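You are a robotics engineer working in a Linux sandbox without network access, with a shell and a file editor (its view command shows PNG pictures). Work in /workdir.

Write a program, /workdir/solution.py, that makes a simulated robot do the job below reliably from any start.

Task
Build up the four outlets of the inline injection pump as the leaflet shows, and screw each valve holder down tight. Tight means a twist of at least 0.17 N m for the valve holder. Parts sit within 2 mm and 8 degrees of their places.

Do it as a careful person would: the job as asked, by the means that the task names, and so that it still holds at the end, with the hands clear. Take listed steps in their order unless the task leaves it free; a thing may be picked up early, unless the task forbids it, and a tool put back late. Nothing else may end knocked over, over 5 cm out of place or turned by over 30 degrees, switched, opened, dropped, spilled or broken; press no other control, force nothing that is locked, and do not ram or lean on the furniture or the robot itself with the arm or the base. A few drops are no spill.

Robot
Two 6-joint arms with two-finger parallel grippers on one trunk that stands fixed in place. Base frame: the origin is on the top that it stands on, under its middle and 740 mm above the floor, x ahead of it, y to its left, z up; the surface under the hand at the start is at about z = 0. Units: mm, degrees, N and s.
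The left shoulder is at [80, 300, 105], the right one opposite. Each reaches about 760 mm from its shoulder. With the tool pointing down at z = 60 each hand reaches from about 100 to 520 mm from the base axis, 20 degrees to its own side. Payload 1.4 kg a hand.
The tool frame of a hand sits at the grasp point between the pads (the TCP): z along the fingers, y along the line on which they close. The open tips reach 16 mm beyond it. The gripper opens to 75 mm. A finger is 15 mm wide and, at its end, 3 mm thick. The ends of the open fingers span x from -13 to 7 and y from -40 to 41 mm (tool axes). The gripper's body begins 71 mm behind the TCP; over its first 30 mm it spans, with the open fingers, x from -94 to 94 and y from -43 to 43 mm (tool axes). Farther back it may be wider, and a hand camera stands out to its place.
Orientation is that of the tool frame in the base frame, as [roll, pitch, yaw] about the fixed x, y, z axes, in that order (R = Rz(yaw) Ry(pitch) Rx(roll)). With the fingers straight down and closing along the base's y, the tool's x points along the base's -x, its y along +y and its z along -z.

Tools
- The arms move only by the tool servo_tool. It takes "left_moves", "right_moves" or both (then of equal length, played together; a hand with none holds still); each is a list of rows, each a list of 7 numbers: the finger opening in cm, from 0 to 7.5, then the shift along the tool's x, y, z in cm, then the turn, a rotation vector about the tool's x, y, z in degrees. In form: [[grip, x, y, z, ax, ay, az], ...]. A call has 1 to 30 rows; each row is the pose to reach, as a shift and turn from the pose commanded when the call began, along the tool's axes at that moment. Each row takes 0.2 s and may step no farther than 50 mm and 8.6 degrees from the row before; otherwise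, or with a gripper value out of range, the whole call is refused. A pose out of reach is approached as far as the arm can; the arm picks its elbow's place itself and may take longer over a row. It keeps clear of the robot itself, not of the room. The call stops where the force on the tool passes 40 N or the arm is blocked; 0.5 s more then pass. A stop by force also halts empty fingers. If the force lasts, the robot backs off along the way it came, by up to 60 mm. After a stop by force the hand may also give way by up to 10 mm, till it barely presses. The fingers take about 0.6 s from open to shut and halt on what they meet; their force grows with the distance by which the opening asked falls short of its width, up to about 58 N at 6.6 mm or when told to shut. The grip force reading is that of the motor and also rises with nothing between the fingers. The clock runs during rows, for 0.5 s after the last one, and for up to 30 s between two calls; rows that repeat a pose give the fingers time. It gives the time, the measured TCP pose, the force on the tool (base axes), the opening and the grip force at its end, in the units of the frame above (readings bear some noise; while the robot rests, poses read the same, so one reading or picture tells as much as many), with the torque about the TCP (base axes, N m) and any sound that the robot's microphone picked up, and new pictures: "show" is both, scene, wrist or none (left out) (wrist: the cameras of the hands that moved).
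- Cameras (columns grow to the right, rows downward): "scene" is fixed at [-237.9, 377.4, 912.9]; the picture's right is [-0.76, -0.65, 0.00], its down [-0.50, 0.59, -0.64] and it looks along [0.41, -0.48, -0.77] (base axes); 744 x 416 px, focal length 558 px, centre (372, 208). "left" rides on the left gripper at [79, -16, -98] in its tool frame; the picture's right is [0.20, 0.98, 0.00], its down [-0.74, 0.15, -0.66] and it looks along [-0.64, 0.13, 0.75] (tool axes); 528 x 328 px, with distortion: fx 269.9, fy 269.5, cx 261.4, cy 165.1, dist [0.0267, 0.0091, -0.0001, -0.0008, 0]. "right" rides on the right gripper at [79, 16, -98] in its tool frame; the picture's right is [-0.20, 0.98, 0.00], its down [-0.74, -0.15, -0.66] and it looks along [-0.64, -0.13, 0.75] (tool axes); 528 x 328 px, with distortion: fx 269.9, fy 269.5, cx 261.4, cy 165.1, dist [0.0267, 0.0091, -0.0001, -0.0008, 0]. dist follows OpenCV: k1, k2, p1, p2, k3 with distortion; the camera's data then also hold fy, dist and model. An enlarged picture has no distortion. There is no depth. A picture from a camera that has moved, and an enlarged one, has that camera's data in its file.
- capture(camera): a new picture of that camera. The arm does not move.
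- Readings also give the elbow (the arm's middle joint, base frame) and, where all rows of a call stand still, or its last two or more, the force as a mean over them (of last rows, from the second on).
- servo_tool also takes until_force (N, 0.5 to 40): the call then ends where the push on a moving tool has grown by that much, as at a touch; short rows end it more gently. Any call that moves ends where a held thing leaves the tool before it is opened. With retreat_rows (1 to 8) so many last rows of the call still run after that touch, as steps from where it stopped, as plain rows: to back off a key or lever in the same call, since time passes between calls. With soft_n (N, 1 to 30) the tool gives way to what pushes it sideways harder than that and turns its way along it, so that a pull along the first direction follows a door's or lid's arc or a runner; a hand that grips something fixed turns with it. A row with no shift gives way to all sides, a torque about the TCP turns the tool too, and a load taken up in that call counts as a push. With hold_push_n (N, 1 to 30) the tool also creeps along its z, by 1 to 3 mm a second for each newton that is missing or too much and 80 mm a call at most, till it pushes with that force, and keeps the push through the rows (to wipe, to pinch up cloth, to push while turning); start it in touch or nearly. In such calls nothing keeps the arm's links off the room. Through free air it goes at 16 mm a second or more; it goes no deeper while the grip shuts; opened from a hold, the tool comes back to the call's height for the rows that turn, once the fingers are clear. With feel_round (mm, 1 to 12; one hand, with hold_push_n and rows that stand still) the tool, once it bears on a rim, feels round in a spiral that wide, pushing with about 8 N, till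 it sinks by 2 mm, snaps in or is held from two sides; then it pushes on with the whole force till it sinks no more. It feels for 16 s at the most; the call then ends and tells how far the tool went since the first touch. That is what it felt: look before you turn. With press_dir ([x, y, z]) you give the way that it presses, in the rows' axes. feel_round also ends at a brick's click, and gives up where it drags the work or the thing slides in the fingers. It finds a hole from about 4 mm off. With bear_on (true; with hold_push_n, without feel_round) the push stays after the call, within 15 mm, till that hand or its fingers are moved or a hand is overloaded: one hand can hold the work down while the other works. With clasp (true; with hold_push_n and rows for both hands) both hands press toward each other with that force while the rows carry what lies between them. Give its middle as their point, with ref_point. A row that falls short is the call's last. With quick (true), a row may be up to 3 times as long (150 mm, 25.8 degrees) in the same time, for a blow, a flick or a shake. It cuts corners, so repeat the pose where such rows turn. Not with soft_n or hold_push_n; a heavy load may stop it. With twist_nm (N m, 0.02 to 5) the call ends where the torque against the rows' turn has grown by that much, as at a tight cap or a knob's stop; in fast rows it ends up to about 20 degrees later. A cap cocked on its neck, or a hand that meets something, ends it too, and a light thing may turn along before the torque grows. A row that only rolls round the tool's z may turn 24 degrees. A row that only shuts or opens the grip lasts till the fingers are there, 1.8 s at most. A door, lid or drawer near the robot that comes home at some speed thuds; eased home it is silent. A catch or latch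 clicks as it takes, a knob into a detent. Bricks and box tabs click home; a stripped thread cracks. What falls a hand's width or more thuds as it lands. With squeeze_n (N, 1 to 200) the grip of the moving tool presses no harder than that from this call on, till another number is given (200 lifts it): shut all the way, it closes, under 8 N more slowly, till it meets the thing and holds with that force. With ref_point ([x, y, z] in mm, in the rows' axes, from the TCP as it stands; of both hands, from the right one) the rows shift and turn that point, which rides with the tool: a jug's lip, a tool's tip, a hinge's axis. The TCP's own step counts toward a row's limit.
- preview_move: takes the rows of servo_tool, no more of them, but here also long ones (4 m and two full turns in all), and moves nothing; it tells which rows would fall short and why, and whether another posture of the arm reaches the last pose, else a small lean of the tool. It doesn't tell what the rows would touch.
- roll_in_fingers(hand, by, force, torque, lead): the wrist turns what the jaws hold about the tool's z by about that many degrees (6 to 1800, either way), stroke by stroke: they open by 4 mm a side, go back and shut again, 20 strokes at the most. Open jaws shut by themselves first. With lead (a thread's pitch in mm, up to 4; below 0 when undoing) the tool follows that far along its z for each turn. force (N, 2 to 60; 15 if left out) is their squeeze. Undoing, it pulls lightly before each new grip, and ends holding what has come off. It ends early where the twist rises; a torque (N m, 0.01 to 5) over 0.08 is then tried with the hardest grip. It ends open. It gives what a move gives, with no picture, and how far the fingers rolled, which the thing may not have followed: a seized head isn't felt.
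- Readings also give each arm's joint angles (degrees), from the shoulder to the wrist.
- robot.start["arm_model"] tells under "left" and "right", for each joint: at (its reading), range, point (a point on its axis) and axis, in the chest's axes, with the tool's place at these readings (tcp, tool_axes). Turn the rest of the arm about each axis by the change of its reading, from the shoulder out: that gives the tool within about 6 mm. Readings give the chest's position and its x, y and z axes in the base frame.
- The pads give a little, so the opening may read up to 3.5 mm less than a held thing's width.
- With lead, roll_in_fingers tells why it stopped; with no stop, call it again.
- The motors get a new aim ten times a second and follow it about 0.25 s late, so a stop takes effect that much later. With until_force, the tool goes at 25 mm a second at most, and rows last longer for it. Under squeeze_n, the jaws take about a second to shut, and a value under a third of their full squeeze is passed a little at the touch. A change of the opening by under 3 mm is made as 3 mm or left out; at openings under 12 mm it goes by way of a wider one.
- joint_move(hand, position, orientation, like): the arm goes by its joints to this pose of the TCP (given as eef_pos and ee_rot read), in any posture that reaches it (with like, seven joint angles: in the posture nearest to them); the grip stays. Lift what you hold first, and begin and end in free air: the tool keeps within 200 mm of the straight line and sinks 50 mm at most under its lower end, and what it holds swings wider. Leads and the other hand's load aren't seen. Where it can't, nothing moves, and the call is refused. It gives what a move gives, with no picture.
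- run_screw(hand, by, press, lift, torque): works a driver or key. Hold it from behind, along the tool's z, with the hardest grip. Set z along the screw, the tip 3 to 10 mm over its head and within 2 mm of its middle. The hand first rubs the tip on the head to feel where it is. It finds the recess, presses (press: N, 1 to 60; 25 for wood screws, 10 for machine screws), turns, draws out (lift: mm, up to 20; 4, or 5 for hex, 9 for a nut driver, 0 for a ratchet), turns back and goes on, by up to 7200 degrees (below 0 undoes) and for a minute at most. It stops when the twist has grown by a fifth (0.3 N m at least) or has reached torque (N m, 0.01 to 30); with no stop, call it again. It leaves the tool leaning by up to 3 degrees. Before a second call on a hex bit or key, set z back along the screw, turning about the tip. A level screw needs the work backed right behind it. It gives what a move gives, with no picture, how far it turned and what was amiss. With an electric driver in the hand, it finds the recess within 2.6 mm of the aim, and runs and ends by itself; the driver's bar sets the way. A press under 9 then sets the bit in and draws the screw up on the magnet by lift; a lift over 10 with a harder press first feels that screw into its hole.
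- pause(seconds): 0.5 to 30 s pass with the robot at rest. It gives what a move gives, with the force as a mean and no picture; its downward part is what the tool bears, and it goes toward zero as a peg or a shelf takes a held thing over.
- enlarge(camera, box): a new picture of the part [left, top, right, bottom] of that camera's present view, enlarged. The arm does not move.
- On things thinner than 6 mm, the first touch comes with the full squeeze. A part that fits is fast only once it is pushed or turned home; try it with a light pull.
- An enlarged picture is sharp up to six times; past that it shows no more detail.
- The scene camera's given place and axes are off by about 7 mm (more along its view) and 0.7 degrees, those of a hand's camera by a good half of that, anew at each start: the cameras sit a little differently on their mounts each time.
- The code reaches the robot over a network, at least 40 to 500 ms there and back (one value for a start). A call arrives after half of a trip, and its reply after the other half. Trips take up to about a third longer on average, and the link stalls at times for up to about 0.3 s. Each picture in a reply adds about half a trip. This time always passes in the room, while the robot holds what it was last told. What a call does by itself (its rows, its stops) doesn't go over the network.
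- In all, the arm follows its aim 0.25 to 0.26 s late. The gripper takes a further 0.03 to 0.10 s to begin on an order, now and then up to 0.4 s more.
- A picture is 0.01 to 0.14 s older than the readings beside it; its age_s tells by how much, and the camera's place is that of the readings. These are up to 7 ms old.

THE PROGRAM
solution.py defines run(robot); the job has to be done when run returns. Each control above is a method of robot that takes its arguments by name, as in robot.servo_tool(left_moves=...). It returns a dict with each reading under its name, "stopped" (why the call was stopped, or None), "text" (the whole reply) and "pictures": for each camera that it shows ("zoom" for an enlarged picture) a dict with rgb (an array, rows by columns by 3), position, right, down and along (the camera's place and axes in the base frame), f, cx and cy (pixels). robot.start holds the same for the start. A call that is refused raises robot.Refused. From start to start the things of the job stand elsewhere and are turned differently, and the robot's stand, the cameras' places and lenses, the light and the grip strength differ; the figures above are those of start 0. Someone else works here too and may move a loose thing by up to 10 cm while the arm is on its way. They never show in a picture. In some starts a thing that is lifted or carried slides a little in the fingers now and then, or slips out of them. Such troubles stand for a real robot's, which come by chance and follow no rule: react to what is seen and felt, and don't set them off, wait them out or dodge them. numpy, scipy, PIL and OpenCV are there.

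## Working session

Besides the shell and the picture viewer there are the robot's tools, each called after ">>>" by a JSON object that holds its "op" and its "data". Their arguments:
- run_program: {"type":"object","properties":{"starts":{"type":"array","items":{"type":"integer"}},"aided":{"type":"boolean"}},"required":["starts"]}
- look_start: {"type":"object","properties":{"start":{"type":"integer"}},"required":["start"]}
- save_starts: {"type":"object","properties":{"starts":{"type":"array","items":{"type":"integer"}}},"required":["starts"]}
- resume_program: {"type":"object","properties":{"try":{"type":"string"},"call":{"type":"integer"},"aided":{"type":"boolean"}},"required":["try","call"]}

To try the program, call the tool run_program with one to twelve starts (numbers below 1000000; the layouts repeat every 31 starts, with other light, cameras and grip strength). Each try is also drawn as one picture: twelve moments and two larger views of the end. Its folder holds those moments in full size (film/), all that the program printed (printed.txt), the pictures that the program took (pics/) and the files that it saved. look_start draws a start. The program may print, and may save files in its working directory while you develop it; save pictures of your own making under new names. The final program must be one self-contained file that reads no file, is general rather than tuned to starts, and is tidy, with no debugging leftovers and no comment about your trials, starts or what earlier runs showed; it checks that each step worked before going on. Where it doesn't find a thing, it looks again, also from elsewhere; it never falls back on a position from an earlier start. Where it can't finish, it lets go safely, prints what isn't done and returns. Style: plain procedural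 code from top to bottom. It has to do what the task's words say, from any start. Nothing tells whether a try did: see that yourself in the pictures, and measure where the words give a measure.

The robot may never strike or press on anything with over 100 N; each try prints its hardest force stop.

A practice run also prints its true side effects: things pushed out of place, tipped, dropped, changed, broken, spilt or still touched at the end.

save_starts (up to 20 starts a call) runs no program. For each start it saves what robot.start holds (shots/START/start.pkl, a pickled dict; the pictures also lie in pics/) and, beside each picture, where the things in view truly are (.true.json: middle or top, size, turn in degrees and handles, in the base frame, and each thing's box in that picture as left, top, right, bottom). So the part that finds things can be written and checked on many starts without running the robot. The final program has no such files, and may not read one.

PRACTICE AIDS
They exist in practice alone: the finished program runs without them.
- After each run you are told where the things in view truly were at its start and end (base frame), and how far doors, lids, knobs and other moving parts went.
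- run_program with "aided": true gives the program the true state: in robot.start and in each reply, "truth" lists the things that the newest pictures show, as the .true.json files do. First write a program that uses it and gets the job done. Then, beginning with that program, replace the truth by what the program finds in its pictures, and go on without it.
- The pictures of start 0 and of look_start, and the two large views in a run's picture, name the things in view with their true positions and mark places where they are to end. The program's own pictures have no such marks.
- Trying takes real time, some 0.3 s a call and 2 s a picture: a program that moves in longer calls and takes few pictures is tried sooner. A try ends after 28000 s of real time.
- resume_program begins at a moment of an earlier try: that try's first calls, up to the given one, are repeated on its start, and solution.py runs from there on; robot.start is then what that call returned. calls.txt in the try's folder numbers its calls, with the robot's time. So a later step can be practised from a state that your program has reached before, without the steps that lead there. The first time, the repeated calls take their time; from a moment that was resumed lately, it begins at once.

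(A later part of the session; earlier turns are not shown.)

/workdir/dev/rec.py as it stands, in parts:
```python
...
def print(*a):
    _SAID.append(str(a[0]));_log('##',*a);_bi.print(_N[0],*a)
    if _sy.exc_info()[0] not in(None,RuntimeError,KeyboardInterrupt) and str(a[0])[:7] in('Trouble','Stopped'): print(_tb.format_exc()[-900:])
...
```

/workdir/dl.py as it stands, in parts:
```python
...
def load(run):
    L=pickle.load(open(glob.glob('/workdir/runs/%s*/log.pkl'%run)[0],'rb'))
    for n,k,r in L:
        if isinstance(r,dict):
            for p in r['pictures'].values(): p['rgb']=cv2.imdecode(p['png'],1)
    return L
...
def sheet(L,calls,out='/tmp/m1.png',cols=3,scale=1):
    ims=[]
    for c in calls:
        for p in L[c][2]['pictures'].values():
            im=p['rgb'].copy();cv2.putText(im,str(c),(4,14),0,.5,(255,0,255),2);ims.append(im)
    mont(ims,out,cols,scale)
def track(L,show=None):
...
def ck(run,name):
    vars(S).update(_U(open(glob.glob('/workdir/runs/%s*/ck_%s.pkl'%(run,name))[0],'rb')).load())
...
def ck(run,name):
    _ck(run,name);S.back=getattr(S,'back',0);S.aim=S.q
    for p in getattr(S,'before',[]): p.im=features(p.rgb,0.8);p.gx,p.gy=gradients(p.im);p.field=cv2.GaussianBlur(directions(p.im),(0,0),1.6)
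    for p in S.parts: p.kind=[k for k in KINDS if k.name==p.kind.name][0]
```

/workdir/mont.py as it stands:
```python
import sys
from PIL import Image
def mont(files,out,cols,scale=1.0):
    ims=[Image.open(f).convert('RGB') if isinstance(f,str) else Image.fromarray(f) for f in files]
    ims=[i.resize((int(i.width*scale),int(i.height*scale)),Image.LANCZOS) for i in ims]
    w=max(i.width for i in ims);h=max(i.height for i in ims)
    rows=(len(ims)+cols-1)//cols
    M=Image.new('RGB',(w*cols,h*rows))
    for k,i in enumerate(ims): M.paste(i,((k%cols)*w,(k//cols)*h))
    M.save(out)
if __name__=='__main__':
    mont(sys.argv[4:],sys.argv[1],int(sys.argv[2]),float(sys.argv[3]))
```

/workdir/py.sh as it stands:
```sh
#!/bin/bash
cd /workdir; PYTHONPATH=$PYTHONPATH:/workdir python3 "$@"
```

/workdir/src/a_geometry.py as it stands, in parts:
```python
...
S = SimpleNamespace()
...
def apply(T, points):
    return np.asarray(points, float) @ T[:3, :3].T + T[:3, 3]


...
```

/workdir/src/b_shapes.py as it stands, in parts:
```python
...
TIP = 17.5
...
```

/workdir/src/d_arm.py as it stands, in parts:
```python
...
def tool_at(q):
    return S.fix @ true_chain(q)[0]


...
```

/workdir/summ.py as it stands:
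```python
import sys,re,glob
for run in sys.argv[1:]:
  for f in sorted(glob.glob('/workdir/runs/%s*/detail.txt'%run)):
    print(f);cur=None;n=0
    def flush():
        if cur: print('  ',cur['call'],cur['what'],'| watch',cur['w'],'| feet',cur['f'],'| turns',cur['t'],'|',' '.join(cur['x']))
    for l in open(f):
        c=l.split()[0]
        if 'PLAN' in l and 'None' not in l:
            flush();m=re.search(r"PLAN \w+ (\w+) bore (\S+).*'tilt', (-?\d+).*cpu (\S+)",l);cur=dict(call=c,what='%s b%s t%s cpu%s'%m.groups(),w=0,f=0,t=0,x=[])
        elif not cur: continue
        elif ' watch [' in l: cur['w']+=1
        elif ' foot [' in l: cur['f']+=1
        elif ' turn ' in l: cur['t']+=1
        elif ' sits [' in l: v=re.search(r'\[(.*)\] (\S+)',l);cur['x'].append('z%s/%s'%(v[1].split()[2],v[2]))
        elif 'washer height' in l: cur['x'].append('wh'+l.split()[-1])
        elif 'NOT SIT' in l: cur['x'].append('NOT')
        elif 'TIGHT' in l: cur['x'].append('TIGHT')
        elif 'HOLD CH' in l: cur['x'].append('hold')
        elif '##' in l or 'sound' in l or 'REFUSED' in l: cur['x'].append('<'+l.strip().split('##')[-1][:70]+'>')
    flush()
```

```bash
cd /workdir; python3 summ.py 033 | cut -c1-260; awk '$1>=830' runs/033_start0/detail.txt | cut -c1-200
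```

```text
/workdir/runs/033_start0/detail.txt
   68 barrel b3 t8 cpu1.8 | watch 3 | feet 5 | turns 0 | z-0.3/0.92
   105 barrel b2 t8 cpu2.1 | watch 4 | feet 4 | turns 0 | hold z-0.4/0.91
   144 barrel b1 t12 cpu3.7 | watch 3 | feet 4 | turns 0 | hold z0.8/0.87
   178 barrel b0 t-8 cpu5.8 | watch 3 | feet 5 | turns 0 | hold z2.6/0.72
   214 valve b3 t0 cpu0.6 | watch 3 | feet 2 | turns 0 | z-1./0.84
   239 valve b2 t0 cpu0.7 | watch 3 | feet 2 | turns 0 | z-1.1/0.88
   265 valve b1 t0 cpu0.7 | watch 3 | feet 2 | turns 0 | z-1./0.86
   292 valve b0 t0 cpu0.6 | watch 3 | feet 2 | turns 0 | z-0.9/0.71
   317 washer b3 t0 cpu0.4 | watch 3 | feet 5 | turns 0 | wh1.5
   351 washer b2 t0 cpu0.4 | watch 3 | feet 4 | turns 0 | wh0.0
   381 washer b1 t0 cpu0.4 | watch 4 | feet 4 | turns 0 | hold wh7.5 NOT < tap> wh1.5
   425 washer b0 t0 cpu0.3 | watch 5 | feet 4 | turns 0 | wh0.0
   461 spring b3 t0 cpu0.4 | watch 3 | feet 2 | turns 0 | z0.4/0.79
   488 spring b2 t0 cpu0.5 | watch 3 | feet 2 | turns 0 | z0.9/0.8
   516 spring b1 t-4 cpu0.9 | watch 3 | feet 2 | turns 0 | z-0.9/0.7
   542 spring b0 t0 cpu0.5 | watch 3 | feet 2 | turns 0 | z0.9/0.78 z0.4/0.77
   574 holder b3 t12 cpu3.9 | watch 3 | feet 4 | turns 16 | TIGHT z1./0.79
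   665 holder b2 t8 cpu3.8 | watch 3 | feet 4 | turns 16 | TIGHT z-0.5/0.7
   757 holder b1 t12 cpu2.3 | watch 4 | feet 4 | turns 10 | TIGHT z0.9/0.77
   838 holder b- t-16 cpu1.4 | watch 1 | feet 0 | turns 0 | < Trouble: the arm has been stopped on its way.> z1./0.76
   850 holder b- t-25 cpu1.5 | watch 1 | feet 0 | turns 0 | < Trouble: the arm has been stopped on its way.> z0.7/0.77
   861 holder b- t-36 cpu1.5 | watch 1 | feet 0 | turns 0 | < Trouble: the arm has been stopped on its way.> z1./0.8 < Trouble: a valve holder lies where the fingers cannot get at it.> < examined [ 124. -221.   24.] ('valve holder', '(123.2 -223.0 1.1 lean> z1
   884 holder b- t-20 cpu1.4 | watch 1 | feet 0 | turns 0 | < Trouble: the arm has been stopped on its way.> z1./0.78
   896 holder b- t-30 cpu1.5 | watch 1 | feet 0 | turns 0 | < Trouble: the arm has been stopped on its way.> z1./0.81
   907 holder b- t-12 cpu1.6 | watch 1 | feet 0 | turns 0 | < Trouble: the arm has been stopped on its way.> z0.7/0.77 < Trouble: a valve holder lies where the fingers cannot get at it.> < dev limit> < clock 1805.6 pics 423 real s 1886 cpu 197>
/workdir/runs/033_start1/detail.txt
   72 barrel b3 t16 cpu3.7 | watch 3 | feet 4 | turns 0 | z-0.2/0.87
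   102 barrel b2 t12 cpu3.0 | watch 3 | feet 5 | turns 0 | z0.3/0.89
   141 barrel b1 t8 cpu1.9 | watch 3 | feet 5 | turns 0 | z-0./0.86
   177 barrel b0 t8 cpu1.8 | watch 3 | feet 4 | turns 0 | z0.3/0.84
   210 valve b3 t8 cpu1.7 | watch 4 | feet 2 | turns 0 | z-1./0.92
   240 valve b2 t-4 cpu1.3 | watch 3 | feet 2 | turns 0 | hold z-0.9/0.91
   270 valve b1 t0 cpu0.6 | watch 3 | feet 3 | turns 0 | z-0.8/0.91
   300 valve b0 t0 cpu0.4 | watch 1 | feet 0 | turns 0 | < Trouble: a delivery valve is not where it was.> < examined [ 444. -227.   23.] None> < examined [ 375. -210.   20.] ('delivery valve', '(375.4 -208.7 10.3 l>
   357 valve b0 t0 cpu0.4 | watch 4 | feet 5 | turns 0 | hold z-1./0.9
   396 washer b3 t8 cpu1.4 | watch 3 | feet 5 | turns 0 | wh0.0
   435 washer b2 t8 cpu1.2 | watch 4 | feet 5 | turns 0 | wh1.5
   472 washer b1 t4 cpu0.7 | watch 3 | feet 4 | turns 0 | wh0.0
   502 washer b0 t0 cpu0.4 | watch 3 | feet 5 | turns 0 | wh0.0
   533 spring b3 t12 cpu1.9 | watch 3 | feet 2 | turns 0 | z0.5/0.68
   561 spring b2 t8 cpu1.4 | watch 3 | feet 2 | turns 0 | z1.6/0.75
   589 spring b1 t4 cpu0.9 | watch 5 | feet 2 | turns 0 | z1.4/0.76
   621 spring b0 t4 cpu0.7 | watch 4 | feet 2 | turns 0 | z1.1/0.69 z0.7/0.74
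   653 holder b3 t20 cpu2.5 | watch 3 | feet 5 | turns 16 | TIGHT z1.3/0.76
   750 holder b2 t16 cpu1.6 | watch 3 | feet 4 | turns 13 | TIGHT z1.9/0.71
   836 holder b1 t30 cpu2.5 | watch 3 | feet 4 | turns 16 | TIGHT z0./0.75
   931 holder b- t-8 cpu1.9 | watch 3 | feet 0 | turns 0 | < set aside valve holder -8> < examined [  55. -540.   24.] ('valve holder', '(55.1 -540.9 0.4 lean > z0.2/0.76
   959 holder b0 t12 cpu1.6 | watch 3 | feet 4 | turns 14 | TIGHT < clock 2220.3 pics 467 real s 2196 cpu 169>
/workdir/runs/033_start5/detail.txt
   71 barrel b3 t12 cpu3.0 | watch 3 | feet 6 | turns 0 | z0.9/0.85
   113 barrel b2 t12 cpu3.1 | watch 4 | feet 5 | turns 0 | z0.2/0.86
   152 barrel b1 t12 cpu2.7 | watch 3 | feet 5 | turns 0 | z0.5/0.87
   189 barrel b0 t12 cpu2.3 | watch 4 | feet 4 | turns 0 | z0.4/0.85
   225 valve b3 t4 cpu0.9 | watch 3 | feet 2 | turns 0 | z-0.7/0.9
   252 valve b2 t4 cpu1.0 | watch 3 | feet 2 | turns 0 | z-0.6/0.9
   278 valve b1 t4 cpu1.0 | watch 3 | feet 2 | turns 0 | z-1.1/0.89
   305 valve b0 t4 cpu0.8 | watch 4 | feet 2 | turns 0 | z-0.8/0.9
   337 washer b3 t4 cpu0.8 | watch 3 | feet 4 | turns 0 | wh1.5
   370 washer b2 t4 cpu1.0 | watch 3 | feet 4 | turns 0 | wh1.5
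   400 washer b1 t4 cpu0.7 | watch 3 | feet 4 | turns 0 | wh0.0
   431 washer b0 t4 cpu0.6 | watch 4 | feet 5 | turns 0 | wh0.0
   470 spring b3 t-8 cpu1.6 | watch 3 | feet 2 | turns 0 | hold z-1.1/0.72
   498 spring b2 t4 cpu0.8 | watch 3 | feet 2 | turns 0 | z1.1/0.71
   524 spring b1 t4 cpu0.9 | watch 4 | feet 2 | turns 0 | z1.6/0.71
   553 spring b0 t4 cpu0.6 | watch 4 | feet 2 | turns 0 | z1.1/0.78 z-1.1/0.72
   585 holder b3 t16 cpu4.2 | watch 2 | feet 0 | turns 0 | < Trouble: the arm has been stopped on its way.> z-1./0.72
   599 holder b3 t20 cpu4.3 | watch 3 | feet 5 | turns 15 | TIGHT z1.6/0.73
   691 holder b2 t12 cpu1.6 | watch 3 | feet 5 | turns 16 | TIGHT z1.6/0.7
   788 holder b1 t20 cpu2.4 | watch 4 | feet 5 | turns 17 | hold TIGHT z0.7/0.76
   892 holder b0 t16 cpu2.4 | watch 4 | feet 0 | turns 0 | <909    [sound] ['heard: thud']> < Trouble: a valve holder has slipped out of the fingers.> < examined [ 155. -630.    8.] ('valve holder', '(171.0 -607.5 12.5 lea> z1.1/0.74
   958 holder b- t63 cpu3.1 | watch 3 | feet 0 | turns 0 | < set aside valve holder 63> < examined [  60. -540.   24.] ('valve holder', '(60.7 -536.4 1.2 lean > z0.6/0.76
   987 holder b0 t16 cpu2.5 | watch 3 | feet 5 | turns 15 | TIGHT < clock 2067.1 pics 480 real s 2111 cpu 186>
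/workdir/runs/033_start7/detail.txt
   76 barrel b3 t16 cpu3.7 | watch 3 | feet 5 | turns 0 | z-0.1/0.9
   116 barrel b2 t12 cpu2.9 | watch 3 | feet 5 | turns 0 | z-0.4/0.9
   153 barrel b1 t12 cpu2.8 | watch 3 | feet 0 | turns 0 | < Trouble: a pump barrel has slipped out of the fingers.> < examined [ 401. -199.   49.] ('pump barrel', '(399.5 -200.0 11.6 lean>
   174 barrel b1 t12 cpu2.9 | watch 3 | feet 5 | turns 0 | z-0.2/0.88
   210 barrel b0 t8 cpu1.8 | watch 3 | feet 5 | turns 0 | z0.8/0.85
   244 valve b3 t-8 cpu2.0 | watch 3 | feet 3 | turns 0 | hold z-0.8/0.91
   274 valve b2 t-4 cpu1.4 | watch 4 | feet 2 | turns 0 | z-0.7/0.91
   308 valve b1 t0 cpu0.6 | watch 3 | feet 2 | turns 0 | hold z-0.9/0.89
   337 valve b0 t0 cpu0.5 | watch 3 | feet 2 | turns 0 | z-1.1/0.9
   364 washer b3 t12 cpu1.6 | watch 4 | feet 5 | turns 0 | wh1.5
   402 washer b2 t8 cpu1.5 | watch 3 | feet 4 | turns 0 | wh0.0
   432 washer b1 t4 cpu0.9 | watch 3 | feet 6 | turns 0 | wh6.0 NOT < tap> wh6.0 NOT < tap> wh6.0 NOT < examined [ 281. -516.  126.] ('copper washer', '(280.7 -515.5 117.2 l>
   499 washer b0 t0 cpu0.5 | watch 3 | feet 5 | turns 0 | wh0.0
   532 spring b3 t-12 cpu1.9 | watch 3 | feet 3 | turns 0 | z0.7/0.75
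   564 spring b2 t8 cpu1.0 | watch 3 | feet 2 | turns 0 | z2.1/0.78
   592 spring b1 t8 cpu1.5 | watch 3 | feet 2 | turns 0 | z1.6/0.79
   617 spring b0 t4 cpu0.9 | watch 3 | feet 2 | turns 0 | z0.4/0.7 z0.6/0.74
   646 holder b3 t20 cpu2.9 | watch 3 | feet 5 | turns 25 | TIGHT z1.8/0.77
   783 holder b2 t25 cpu2.8 | watch 3 | feet 4 | turns 16 | TIGHT z1.6/0.76
   883 holder b1 t30 cpu2.5 | watch 3 | feet 0 | turns 0 | < Trouble: a valve holder has slipped out of the fingers.> < examined [ 200. -555.   26.] ('valve holder', '(196.4 -559.6 0.6 lean> z1.4/0.75
   949 holder b1 t30 cpu2.9 | watch 3 | feet 6 | turns 14 | TIGHT z0.9/0.74
   1046 holder b0 t12 cpu1.6 | watch 4 | feet 8 | turns 16 | TIGHT < clock 2247.3 pics 498 real s 2258 cpu 183>
 832    [stopped: stopped in row 10 (right hand): the torque grew by the amount asked; the commanded pose is now the measured one]
 832     turn 180 [  -6.7 -202.3] Mz -0.07 [0.8, 1.2, 2.0] 21.6
 833     turn 5 [ -6.7 156.1] Mz 0.31 [-0.6, 1.4, 2.5] 21.6
 835   TIGHT 1 1592.6
 835 ck
 838     sits [-0.7 -0.3  0.9  0.3  0.1 -0. ] 0.77 196
 838   SITS valve spring 0 clock 1599.9
 838 PLAN valve holder bore 0 (122.6 -223.4 0.8 lean 0 head -2) None cpu 2.6
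 838 PLAN valve holder bore - (122.6 -223.4 0.8 lean 0 head -2) ('tilt', -16, 'yaw', 120, 22) cpu 1.4
 842     watch [-0.3 -0.1 -0.2  0.4 -0.4  0. ] 0.79 450 err [ 10.6  -1.  -43.8   0.2   0.3   0.7]
 844 ## Trouble: the arm has been stopped on its way.
 844 ck
 844 RECOVER [ 125. -222.   24.]
 846 ck
 850     sits [-0.8 -0.3  1.  -0.  -0.1 -0. ] 0.76 196
 850   SITS valve spring 0 clock 1629.5
 850 PLAN valve holder bore 0 (124.7 -221.4 0.6 lean 0 head -2) None cpu 2.0
 850 PLAN valve holder bore - (124.7 -221.4 0.6 lean 0 head -2) ('tilt', -25, 'yaw', 120, 22) cpu 1.5
 854     watch [ 0.3 -0.1  0.5  0.1 -0.1  0. ] 0.79 414 err [ 18.9  -0.3 -43.4  -0.2   0.    0.2]
 855 ## Trouble: the arm has been stopped on its way.
 855 ck
 855 RECOVER [ 124. -223.   35.]
 857 ck
 861     sits [-0.6 -0.4  0.7 -0.1  0.3 -0. ] 0.77 196
 861   SITS valve spring 0 clock 1657.5
 861 PLAN valve holder bore 0 (123.7 -221.8 1.2 lean 0 head -2) None cpu 1.6
 861 PLAN valve holder bore - (123.7 -221.8 1.2 lean 0 head -2) ('tilt', -36, 'yaw', 120, 22) cpu 1.5
 865     watch [ 0.3 -0.2 -0.5  0.1 -0.7  1.2] 0.71 304 err [ 26.8   0.1 -38.7   0.   -0.    0.1]
 866 ## Trouble: the arm has been stopped on its way.
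 866 ck
 866 RECOVER [ 124. -224.   47.]
 868 ck
 872     sits [-0.7 -0.3  1.  -0.2 -0.1 -0. ] 0.8 196
 872   SITS valve spring 0 clock 1685.2
 872 PLAN valve holder bore 0 (123.9 -220.7 0.6 lean 1 head -1) None cpu 1.5
 872 PLAN valve holder bore - (123.9 -220.7 0.6 lean 1 head -1) None cpu 1.5
 872 ## Trouble: a valve holder lies where the fingers cannot get at it.
 872 ck
 872 RECOVER [ 209. -137.  178.]
 873 ck
 873   examine [ 124. -221.   24.]
 880     identify valve holder (123.2 -223.0 1.1 lean 0 head -1) 0.82 cpu 3.1
 880 ## examined [ 124. -221.   24.] ('valve holder', '(123.2 -223.0 1.1 lean 0 head -1)', None)
 880 ck
 884     sits [-0.8 -0.3  1.  -0.2 -0.1 -0. ] 0.78 196
 884   SITS valve spring 0 clock 1716.7
 884 PLAN valve holder bore 0 (123.2 -223.0 1.1 lean 0 head -1) None cpu 2.3
 884 PLAN valve holder bore - (123.2 -223.0 1.1 lean 0 head -1) ('tilt', -20, 'yaw', 120, 22) cpu 1.4
 888     watch [ 0.  -0.   0.2 -0.  -0.1 -0.7] 0.8 442 err [ 15.5  -0.1 -44.1   0.2  -0.2   0. ]
 890 ## Trouble: the arm has been stopped on its way.
 890 ck
 890 RECOVER [ 125. -222.   28.]
 892 ck
 896     sits [-0.7 -0.3  1.   0.3 -0.3 -0. ] 0.78 196
 896   SITS valve spring 0 clock 1746.3
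 896 PLAN valve holder bore 0 (123.7 -222.2 1.3 lean 0 head -2) None cpu 2.0
 896 PLAN valve holder bore - (123.7 -222.2 1.3 lean 0 head -2) ('tilt', -30, 'yaw', 120, 22) cpu 1.5
 900     watch [-0.2  0.1 -0.4 -0.1  0.1 -1.4] 0.76 352 err [ 23.    0.4 -41.6  -0.2   0.    0.1]
 901 ## Trouble: the arm has been stopped on its way.
 901 ck
 901 RECOVER [ 124. -224.   41.]
 903 ck
 907     sits [-0.8 -0.3  1.  -0.1 -0.2 -0. ] 0.81 196
 907   SITS valve spring 0 clock 1774.4
 907 PLAN valve holder bore 0 (123.3 -221.4 0.9 lean 0 head -4) None cpu 1.7
 907 PLAN valve holder bore - (123.3 -221.4 0.9 lean 0 head -4) ('tilt', -12, 'yaw', 120, 22) cpu 1.6
 911     watch [-0.2 -0.2 -0.4  0.1 -0.3  1.2] 0.8 458 err [  7.9  -0.6 -45.7   0.2  -0.2  -0.1]
 913 ## Trouble: the arm has been stopped on its way.
 913 ck
 913 RECOVER [ 125. -222.   23.]
 915 ck
 919     sits [-0.6 -0.2  0.7  0.2 -0.4 -0. ] 0.77 196
 919   SITS valve spring 0 clock 1805.6
 919 PLAN valve holder bore 0 (124.7 -221.8 0.5 lean 0 head -2) None cpu 1.5
 919 PLAN valve holder bore - (124.7 -221.8 0.5 lean 0 head -2) None cpu 1.5
 919 ## Trouble: a valve holder lies where the fingers cannot get at it.
 919 ck
 919 RECOVER [ 208. -136.  178.]
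 919 ## dev limit
 919 ## clock 1805.6 pics 423 real s 1886 cpu 197
```

```bash
cd /workdir && cat > /tmp/a.py <<'E'
from dl import *
import re
for run,c0 in (('033_start0','838'),('033_start5','585'),('030_start11','1090')):
    L=load(run);tr=track(L);ck(run,c0)
    for i,q0,qs,q1 in tr:
        t=L[i][2]['text']
        if 'would meet' in t:
            T=tool_at(q1)
            print(run,i,[l for l in t.split('\n') if 'would meet' in l]);print('    q',q1.round(),'asked',qs[-1].round(),'tips',apply(T,(0,0,TIP)).round(),'short',(tool_at(qs[-1])-T)[:3,3].round(1),S.opening,L[i][2]['right_width'])
    for i,(n,k,r) in enumerate(L):
        if n=='preview_move' and 'short' in r['text']: print('  PREVIEW',i,r['text'][:300])
E
./py.sh /tmp/a.py
```

```text
Traceback (most recent call last):
  File "/tmp/a.py", line 4, in <module>
    L=load(run);tr=track(L);ck(run,c0)
                            ~~^^^^^^^^
  File "/workdir/dl.py", line 50, in ck
    _ck(run,name);S.back=getattr(S,'back',0);S.aim=S.q
    ~~~^^^^^^^^^^
  File "/workdir/dl.py", line 37, in ck
    vars(S).update(_U(open(glob.glob('/workdir/runs/%s*/ck_%s.pkl'%(run,name))[0],'rb')).load())
                           ~~~~~~~~~~~~~~~~~~~~~~~~~~~~~~~~~~~~~~~~~~~~~~~~~~~^^^
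IndexError: list index out of range
```

```bash
cd /workdir && ls runs/033_start0/film | tail -5; cat > /tmp/b.py <<'E'
from dl import *
L=load('033_start0')
sheet(L,[841,842,853,864,876,879],'/tmp/m2.png',3,1)
E
./py.sh /tmp/b.py
```

```text
07_860s.png
08_1059s.png
09_1310s.png
10_1540s.png
11_1806s.png
```

View /workdir/runs/033_start0/film.png

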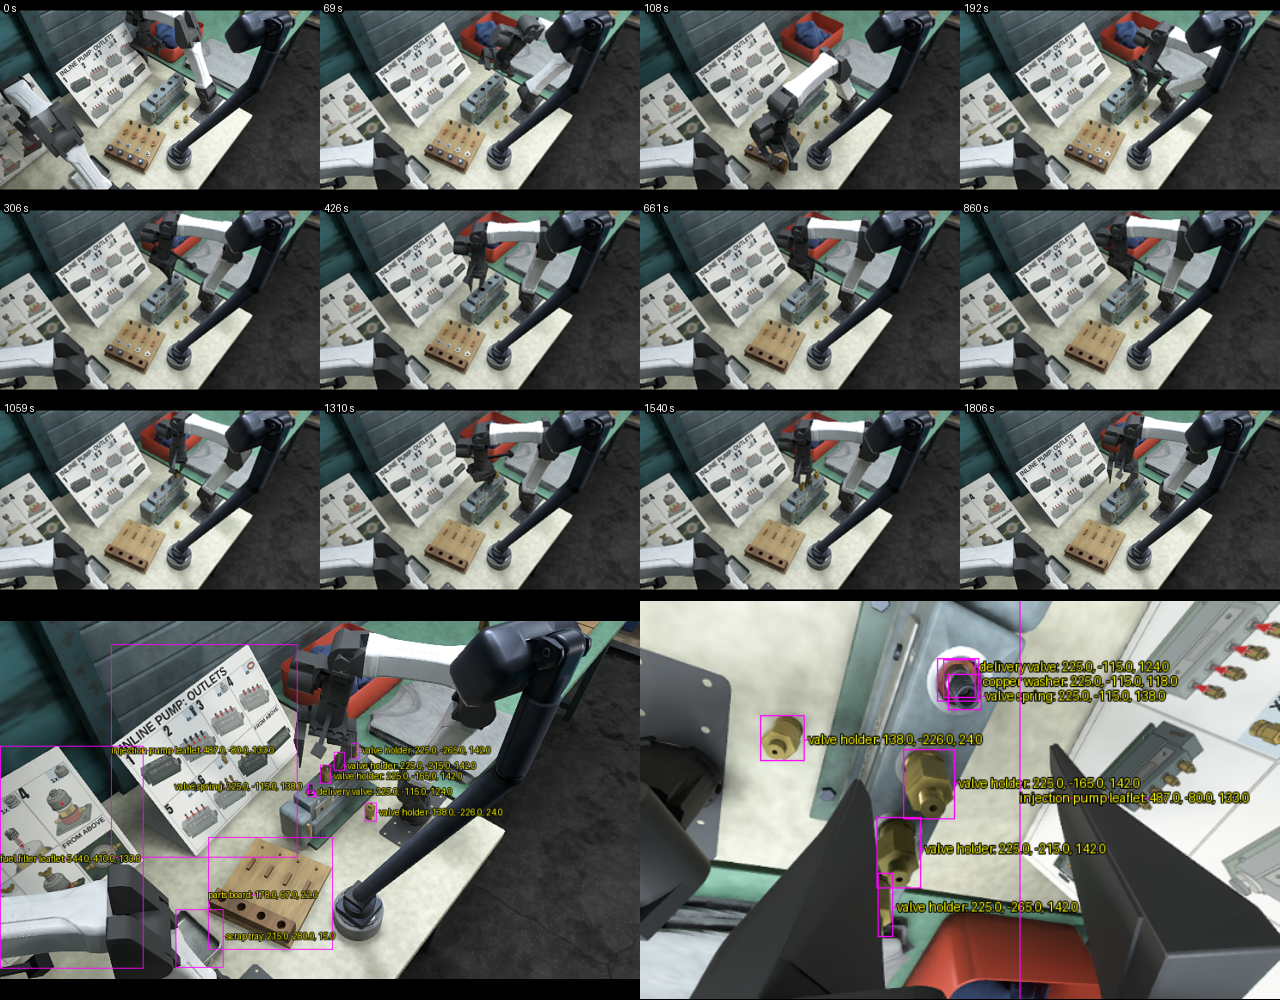

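```bash
cd /workdir && wc -l src/*.py && cat src/a_geometry.py src/d_arm.py
```

```text
   82 src/a_geometry.py
  184 src/b_shapes.py
  201 src/c_vision.py
  123 src/d_arm.py
  229 src/e_moves.py
  206 src/f_looks.py
  202 src/g_survey.py
  154 src/h_plan.py
  293 src/i_handle.py
  243 src/j_search.py
   94 src/m_main.py
 2011 total
"""Build up the four outlets of the inline injection pump.

The scene camera finds the pump, the parts board and the leaflets. The hand camera fits edge models of them to
calibrate the arm, and to line up each part with its bore. Units are mm, degrees and N.
"""
import functools
import itertools
from types import SimpleNamespace

import cv2
import numpy as np
from numpy.linalg import inv, norm
from scipy.optimize import least_squares
from scipy.spatial import ConvexHull
from scipy.spatial.transform import Rotation

S = SimpleNamespace()


def need(condition, trouble):
    if not condition:
        raise RuntimeError(trouble)


# ---------------------------------------------------------------- poses

def pose(position=(0, 0, 0), turn=(0, 0, 0)):
    """A 4x4 pose from a position and a rotation vector."""
    T = np.eye(4)
    T[:3, :3] = cv2.Rodrigues(np.radians(np.asarray(turn, float)))[0]
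    T[:3, 3] = position
    return T


def flat(x, y, z=0.0, yaw=0.0):
    return pose((x, y, z), (0, 0, yaw))


def shifted(T, dz):
    return pose((0, 0, dz)) @ T


def twist(v):
    return pose(v[:3], v[3:])


def untwist(T):
    return np.r_[T[:3, 3], Rotation.from_matrix(T[:3, :3]).as_rotvec(degrees=True)]


def apply(T, points):
    return np.asarray(points, float) @ T[:3, :3].T + T[:3, 3]


def unit(v):
    return v / (norm(v, axis=-1, keepdims=True) + 1e-12)


def yaw_of(T):
    return np.degrees(np.arctan2(T[1, 0], T[0, 0]))


def lean_of(T):
    return np.degrees(np.arccos(np.clip(T[2, 2], -1, 1)))


def level(T, z):
    """The upright pose at height z that is nearest to T."""
    return flat(T[0, 3], T[1, 3], z, yaw_of(T))


def wrap(angle, period=360.0):
    return (angle + period / 2) % period - period / 2


def from_axes(x, y, z, position):
    u, _, v = np.linalg.svd(np.c_[x, y, z].astype(float))
    T = pose(position)
    T[:3, :3] = u @ v
    return T


# ---------------------------------------------------------------- the arm's model and its calibration
# The calibration holds six joint offsets, six joint compliances, a twist of the tool and the stand's height and lean.

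JOINTS = [0, 1, 3, 4, 5, 6]
EXPECTED = np.r_[[2.5] * 6, 0.01, 0.5, 0.5, 0.8, 0.8, 0.01, 1, 0.5, 1, 0.4, 0.4, 0.4, 1.5, 0.3, 0.3]
PLAY = np.diag(np.square([0.5, 0.5, 0.5, 0.15, 0.15, 0.15]))


def arm_of(hand):
    m, start = S.robot.start['arm_model'][hand], S.robot.start
    return SimpleNamespace(
        hand=hand, chest=from_axes(*start['chest axes'], start['chest position']), zero=np.array(m['at'])[JOINTS],
        axes=unit(np.array(m['axis'])[JOINTS]), points=np.array(m['point'])[JOINTS],
        limits=np.array(m['range'])[JOINTS].T, tool=from_axes(*m['tool_axes'], m['tcp']))


def chain(q):
    """The tool's pose at joint angles q, the joints' points, and the tool's motion for a degree of each joint."""
    arm, T, axes, points = S.arm, S.arm.chest, [], []
    for axis, point, angle in zip(arm.axes, arm.points, q - arm.zero):
        axes.append(T[:3, :3] @ axis)
        points.append(apply(T, point))
        step = pose(turn=axis * angle)
        step[:3, 3] = point - step[:3, :3] @ point
        T = T @ step
    T = T @ arm.tool
    axes, points = np.array(axes), np.array(points)
    return T, points, np.c_[np.radians(np.cross(axes, T[:3, 3] - points)) @ T[:3, :3], axes @ T[:3, :3]].T


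def adjoint(T):
    R = T[:3, :3]
    return np.block([[R, np.radians(np.cross(T[:3, 3], R.T).T)], [0 * R, R]])


def true_chain(q):
    """As chain, for where the calibrated working arm truly is; also how that depends on the calibration."""
    T, p, J = chain(q)
    axes = J[3:].T @ T[:3, :3].T
    masses = np.array([0, 1.3, 1.0, 0.45, 0.4, 0.7])
    centres = np.vstack([(p[:4] + p[1:5]) / 2, p[5], apply(T, (-43, 0, -90))])
    moment = np.cumsum((masses[:, None] * centres)[::-1], 0)[::-1] - np.cumsum(masses[::-1])[::-1, None] * p
    load = (np.cross(moment, (0, 0, -9.81e-3)) * axes).sum(1)
    T, p, J = chain(q + S.cal[:6] + S.cal[6:12] * load)
    T = pose((0, 0, S.cal[18]), (*S.cal[19:21], 0)) @ T @ twist(S.cal[12:18])
    return T, p, J, np.c_[J, J * load, np.eye(6), adjoint(inv(T))[:, 2:5]]


def tool_at(q):
    return S.fix @ true_chain(q)[0]


def solve(model, goal, q, limits):
    """Joint angles near q at which the model's tool is at the goal, or None."""
    for _ in range(25):
        T, _, J = model(q)[:3]
        error = untwist(inv(T) @ goal)
        if norm(error) < 0.01:
            return q
        step = np.linalg.solve(J.T @ J + 1e-4 * np.eye(6), J.T @ error)
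        new = np.clip(q + step * min(1, 30 / np.abs(step).max()), *limits)
        if norm(new - q) < 1e-4:
            break
        q = new
    return None


def first_guess(goal):
    heading, side = bearing(goal[:3, 3]), np.sign(S.arm.axes[0, 2])
    return np.r_[side * heading, 15, 80, 60, 90, side * np.clip(wrap(heading - yaw_of(goal) + 180), -110, 110)]


def joints_for(goal, q=None, margin=1.0):
    """Joint angles that put the working tool truly at the goal, or None."""
    limits = S.arm.limits + [[margin], [-margin]]
    return solve(true_chain, inv(S.fix) @ goal, first_guess(goal) if q is None else q, limits)


def within_reach(goal, q=None):
    """Joint angles that bring the tool as near to the goal as they can. It rather leans than leaves its place."""
    def misfit(q):
        T = tool_at(q)
        return np.r_[(apply(T, (0, 0, TIP)) - apply(goal, (0, 0, TIP))) * (1, 1, 3), 0.5 * untwist(inv(goal) @ T)[3:]]

    found, limits = joints_for(goal, q, 3.0), S.arm.limits + [[3], [-3]]
    if found is None:
        start = np.clip(first_guess(goal) if q is None else q, *limits)
        found = least_squares(misfit, start, bounds=limits, xtol=1e-4, ftol=1e-3, max_nfev=30).x
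    return found


def foot_of(arm):
    return apply(arm.chest, arm.points[0]) * (1, 1, 0)


def bearing(point):
    x, y, _ = point - foot_of(S.arm)
    return np.degrees(np.arctan2(y, x))


def calibrate():
    """Fit the calibration and the poses of pump and board to all sightings of them."""
    n, table = len(EXPECTED), inv(S.pump.pose) @ S.table.pose
    anchors = list({id(s.anchor): s.anchor for s in S.sightings}.values())
    for tolerance in (3000, 1000, 300, 100, 40, 40, 40):
        H = np.diag(1 / np.square(np.r_[EXPECTED, np.tile([14, 14, 0.7, 5], len(anchors))]))
        pull = H @ np.r_[-S.cal, np.ravel([untwist(inv(a.pose) @ a.spotted)[[0, 1, 2, 5]] for a in anchors])]
        for s in S.sightings:
            T, _, _, by_cal = true_chain(s.q)
            k = n + 4 * [a is s.anchor for a in anchors].index(True)
            J = np.zeros((6, len(H)))
            J[:, :n], J[:, k:k + 4] = by_cal, -adjoint(inv(s.tool))[:, (0, 1, 2, 5)]
            error = untwist(inv(T) @ s.anchor.pose @ s.tool)
            W = s.weight / (1 + error @ s.weight @ error / tolerance)
            H += J.T @ W @ J
            pull += J.T @ W @ error
        x = np.linalg.solve(H, pull)
        S.cal = S.cal + x[:n]
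        for a, d in zip(anchors, x[n:].reshape(-1, 4)):
            a.pose = a.pose @ flat(*d)
    S.fix, S.table.pose = np.eye(4), S.pump.pose @ table
```

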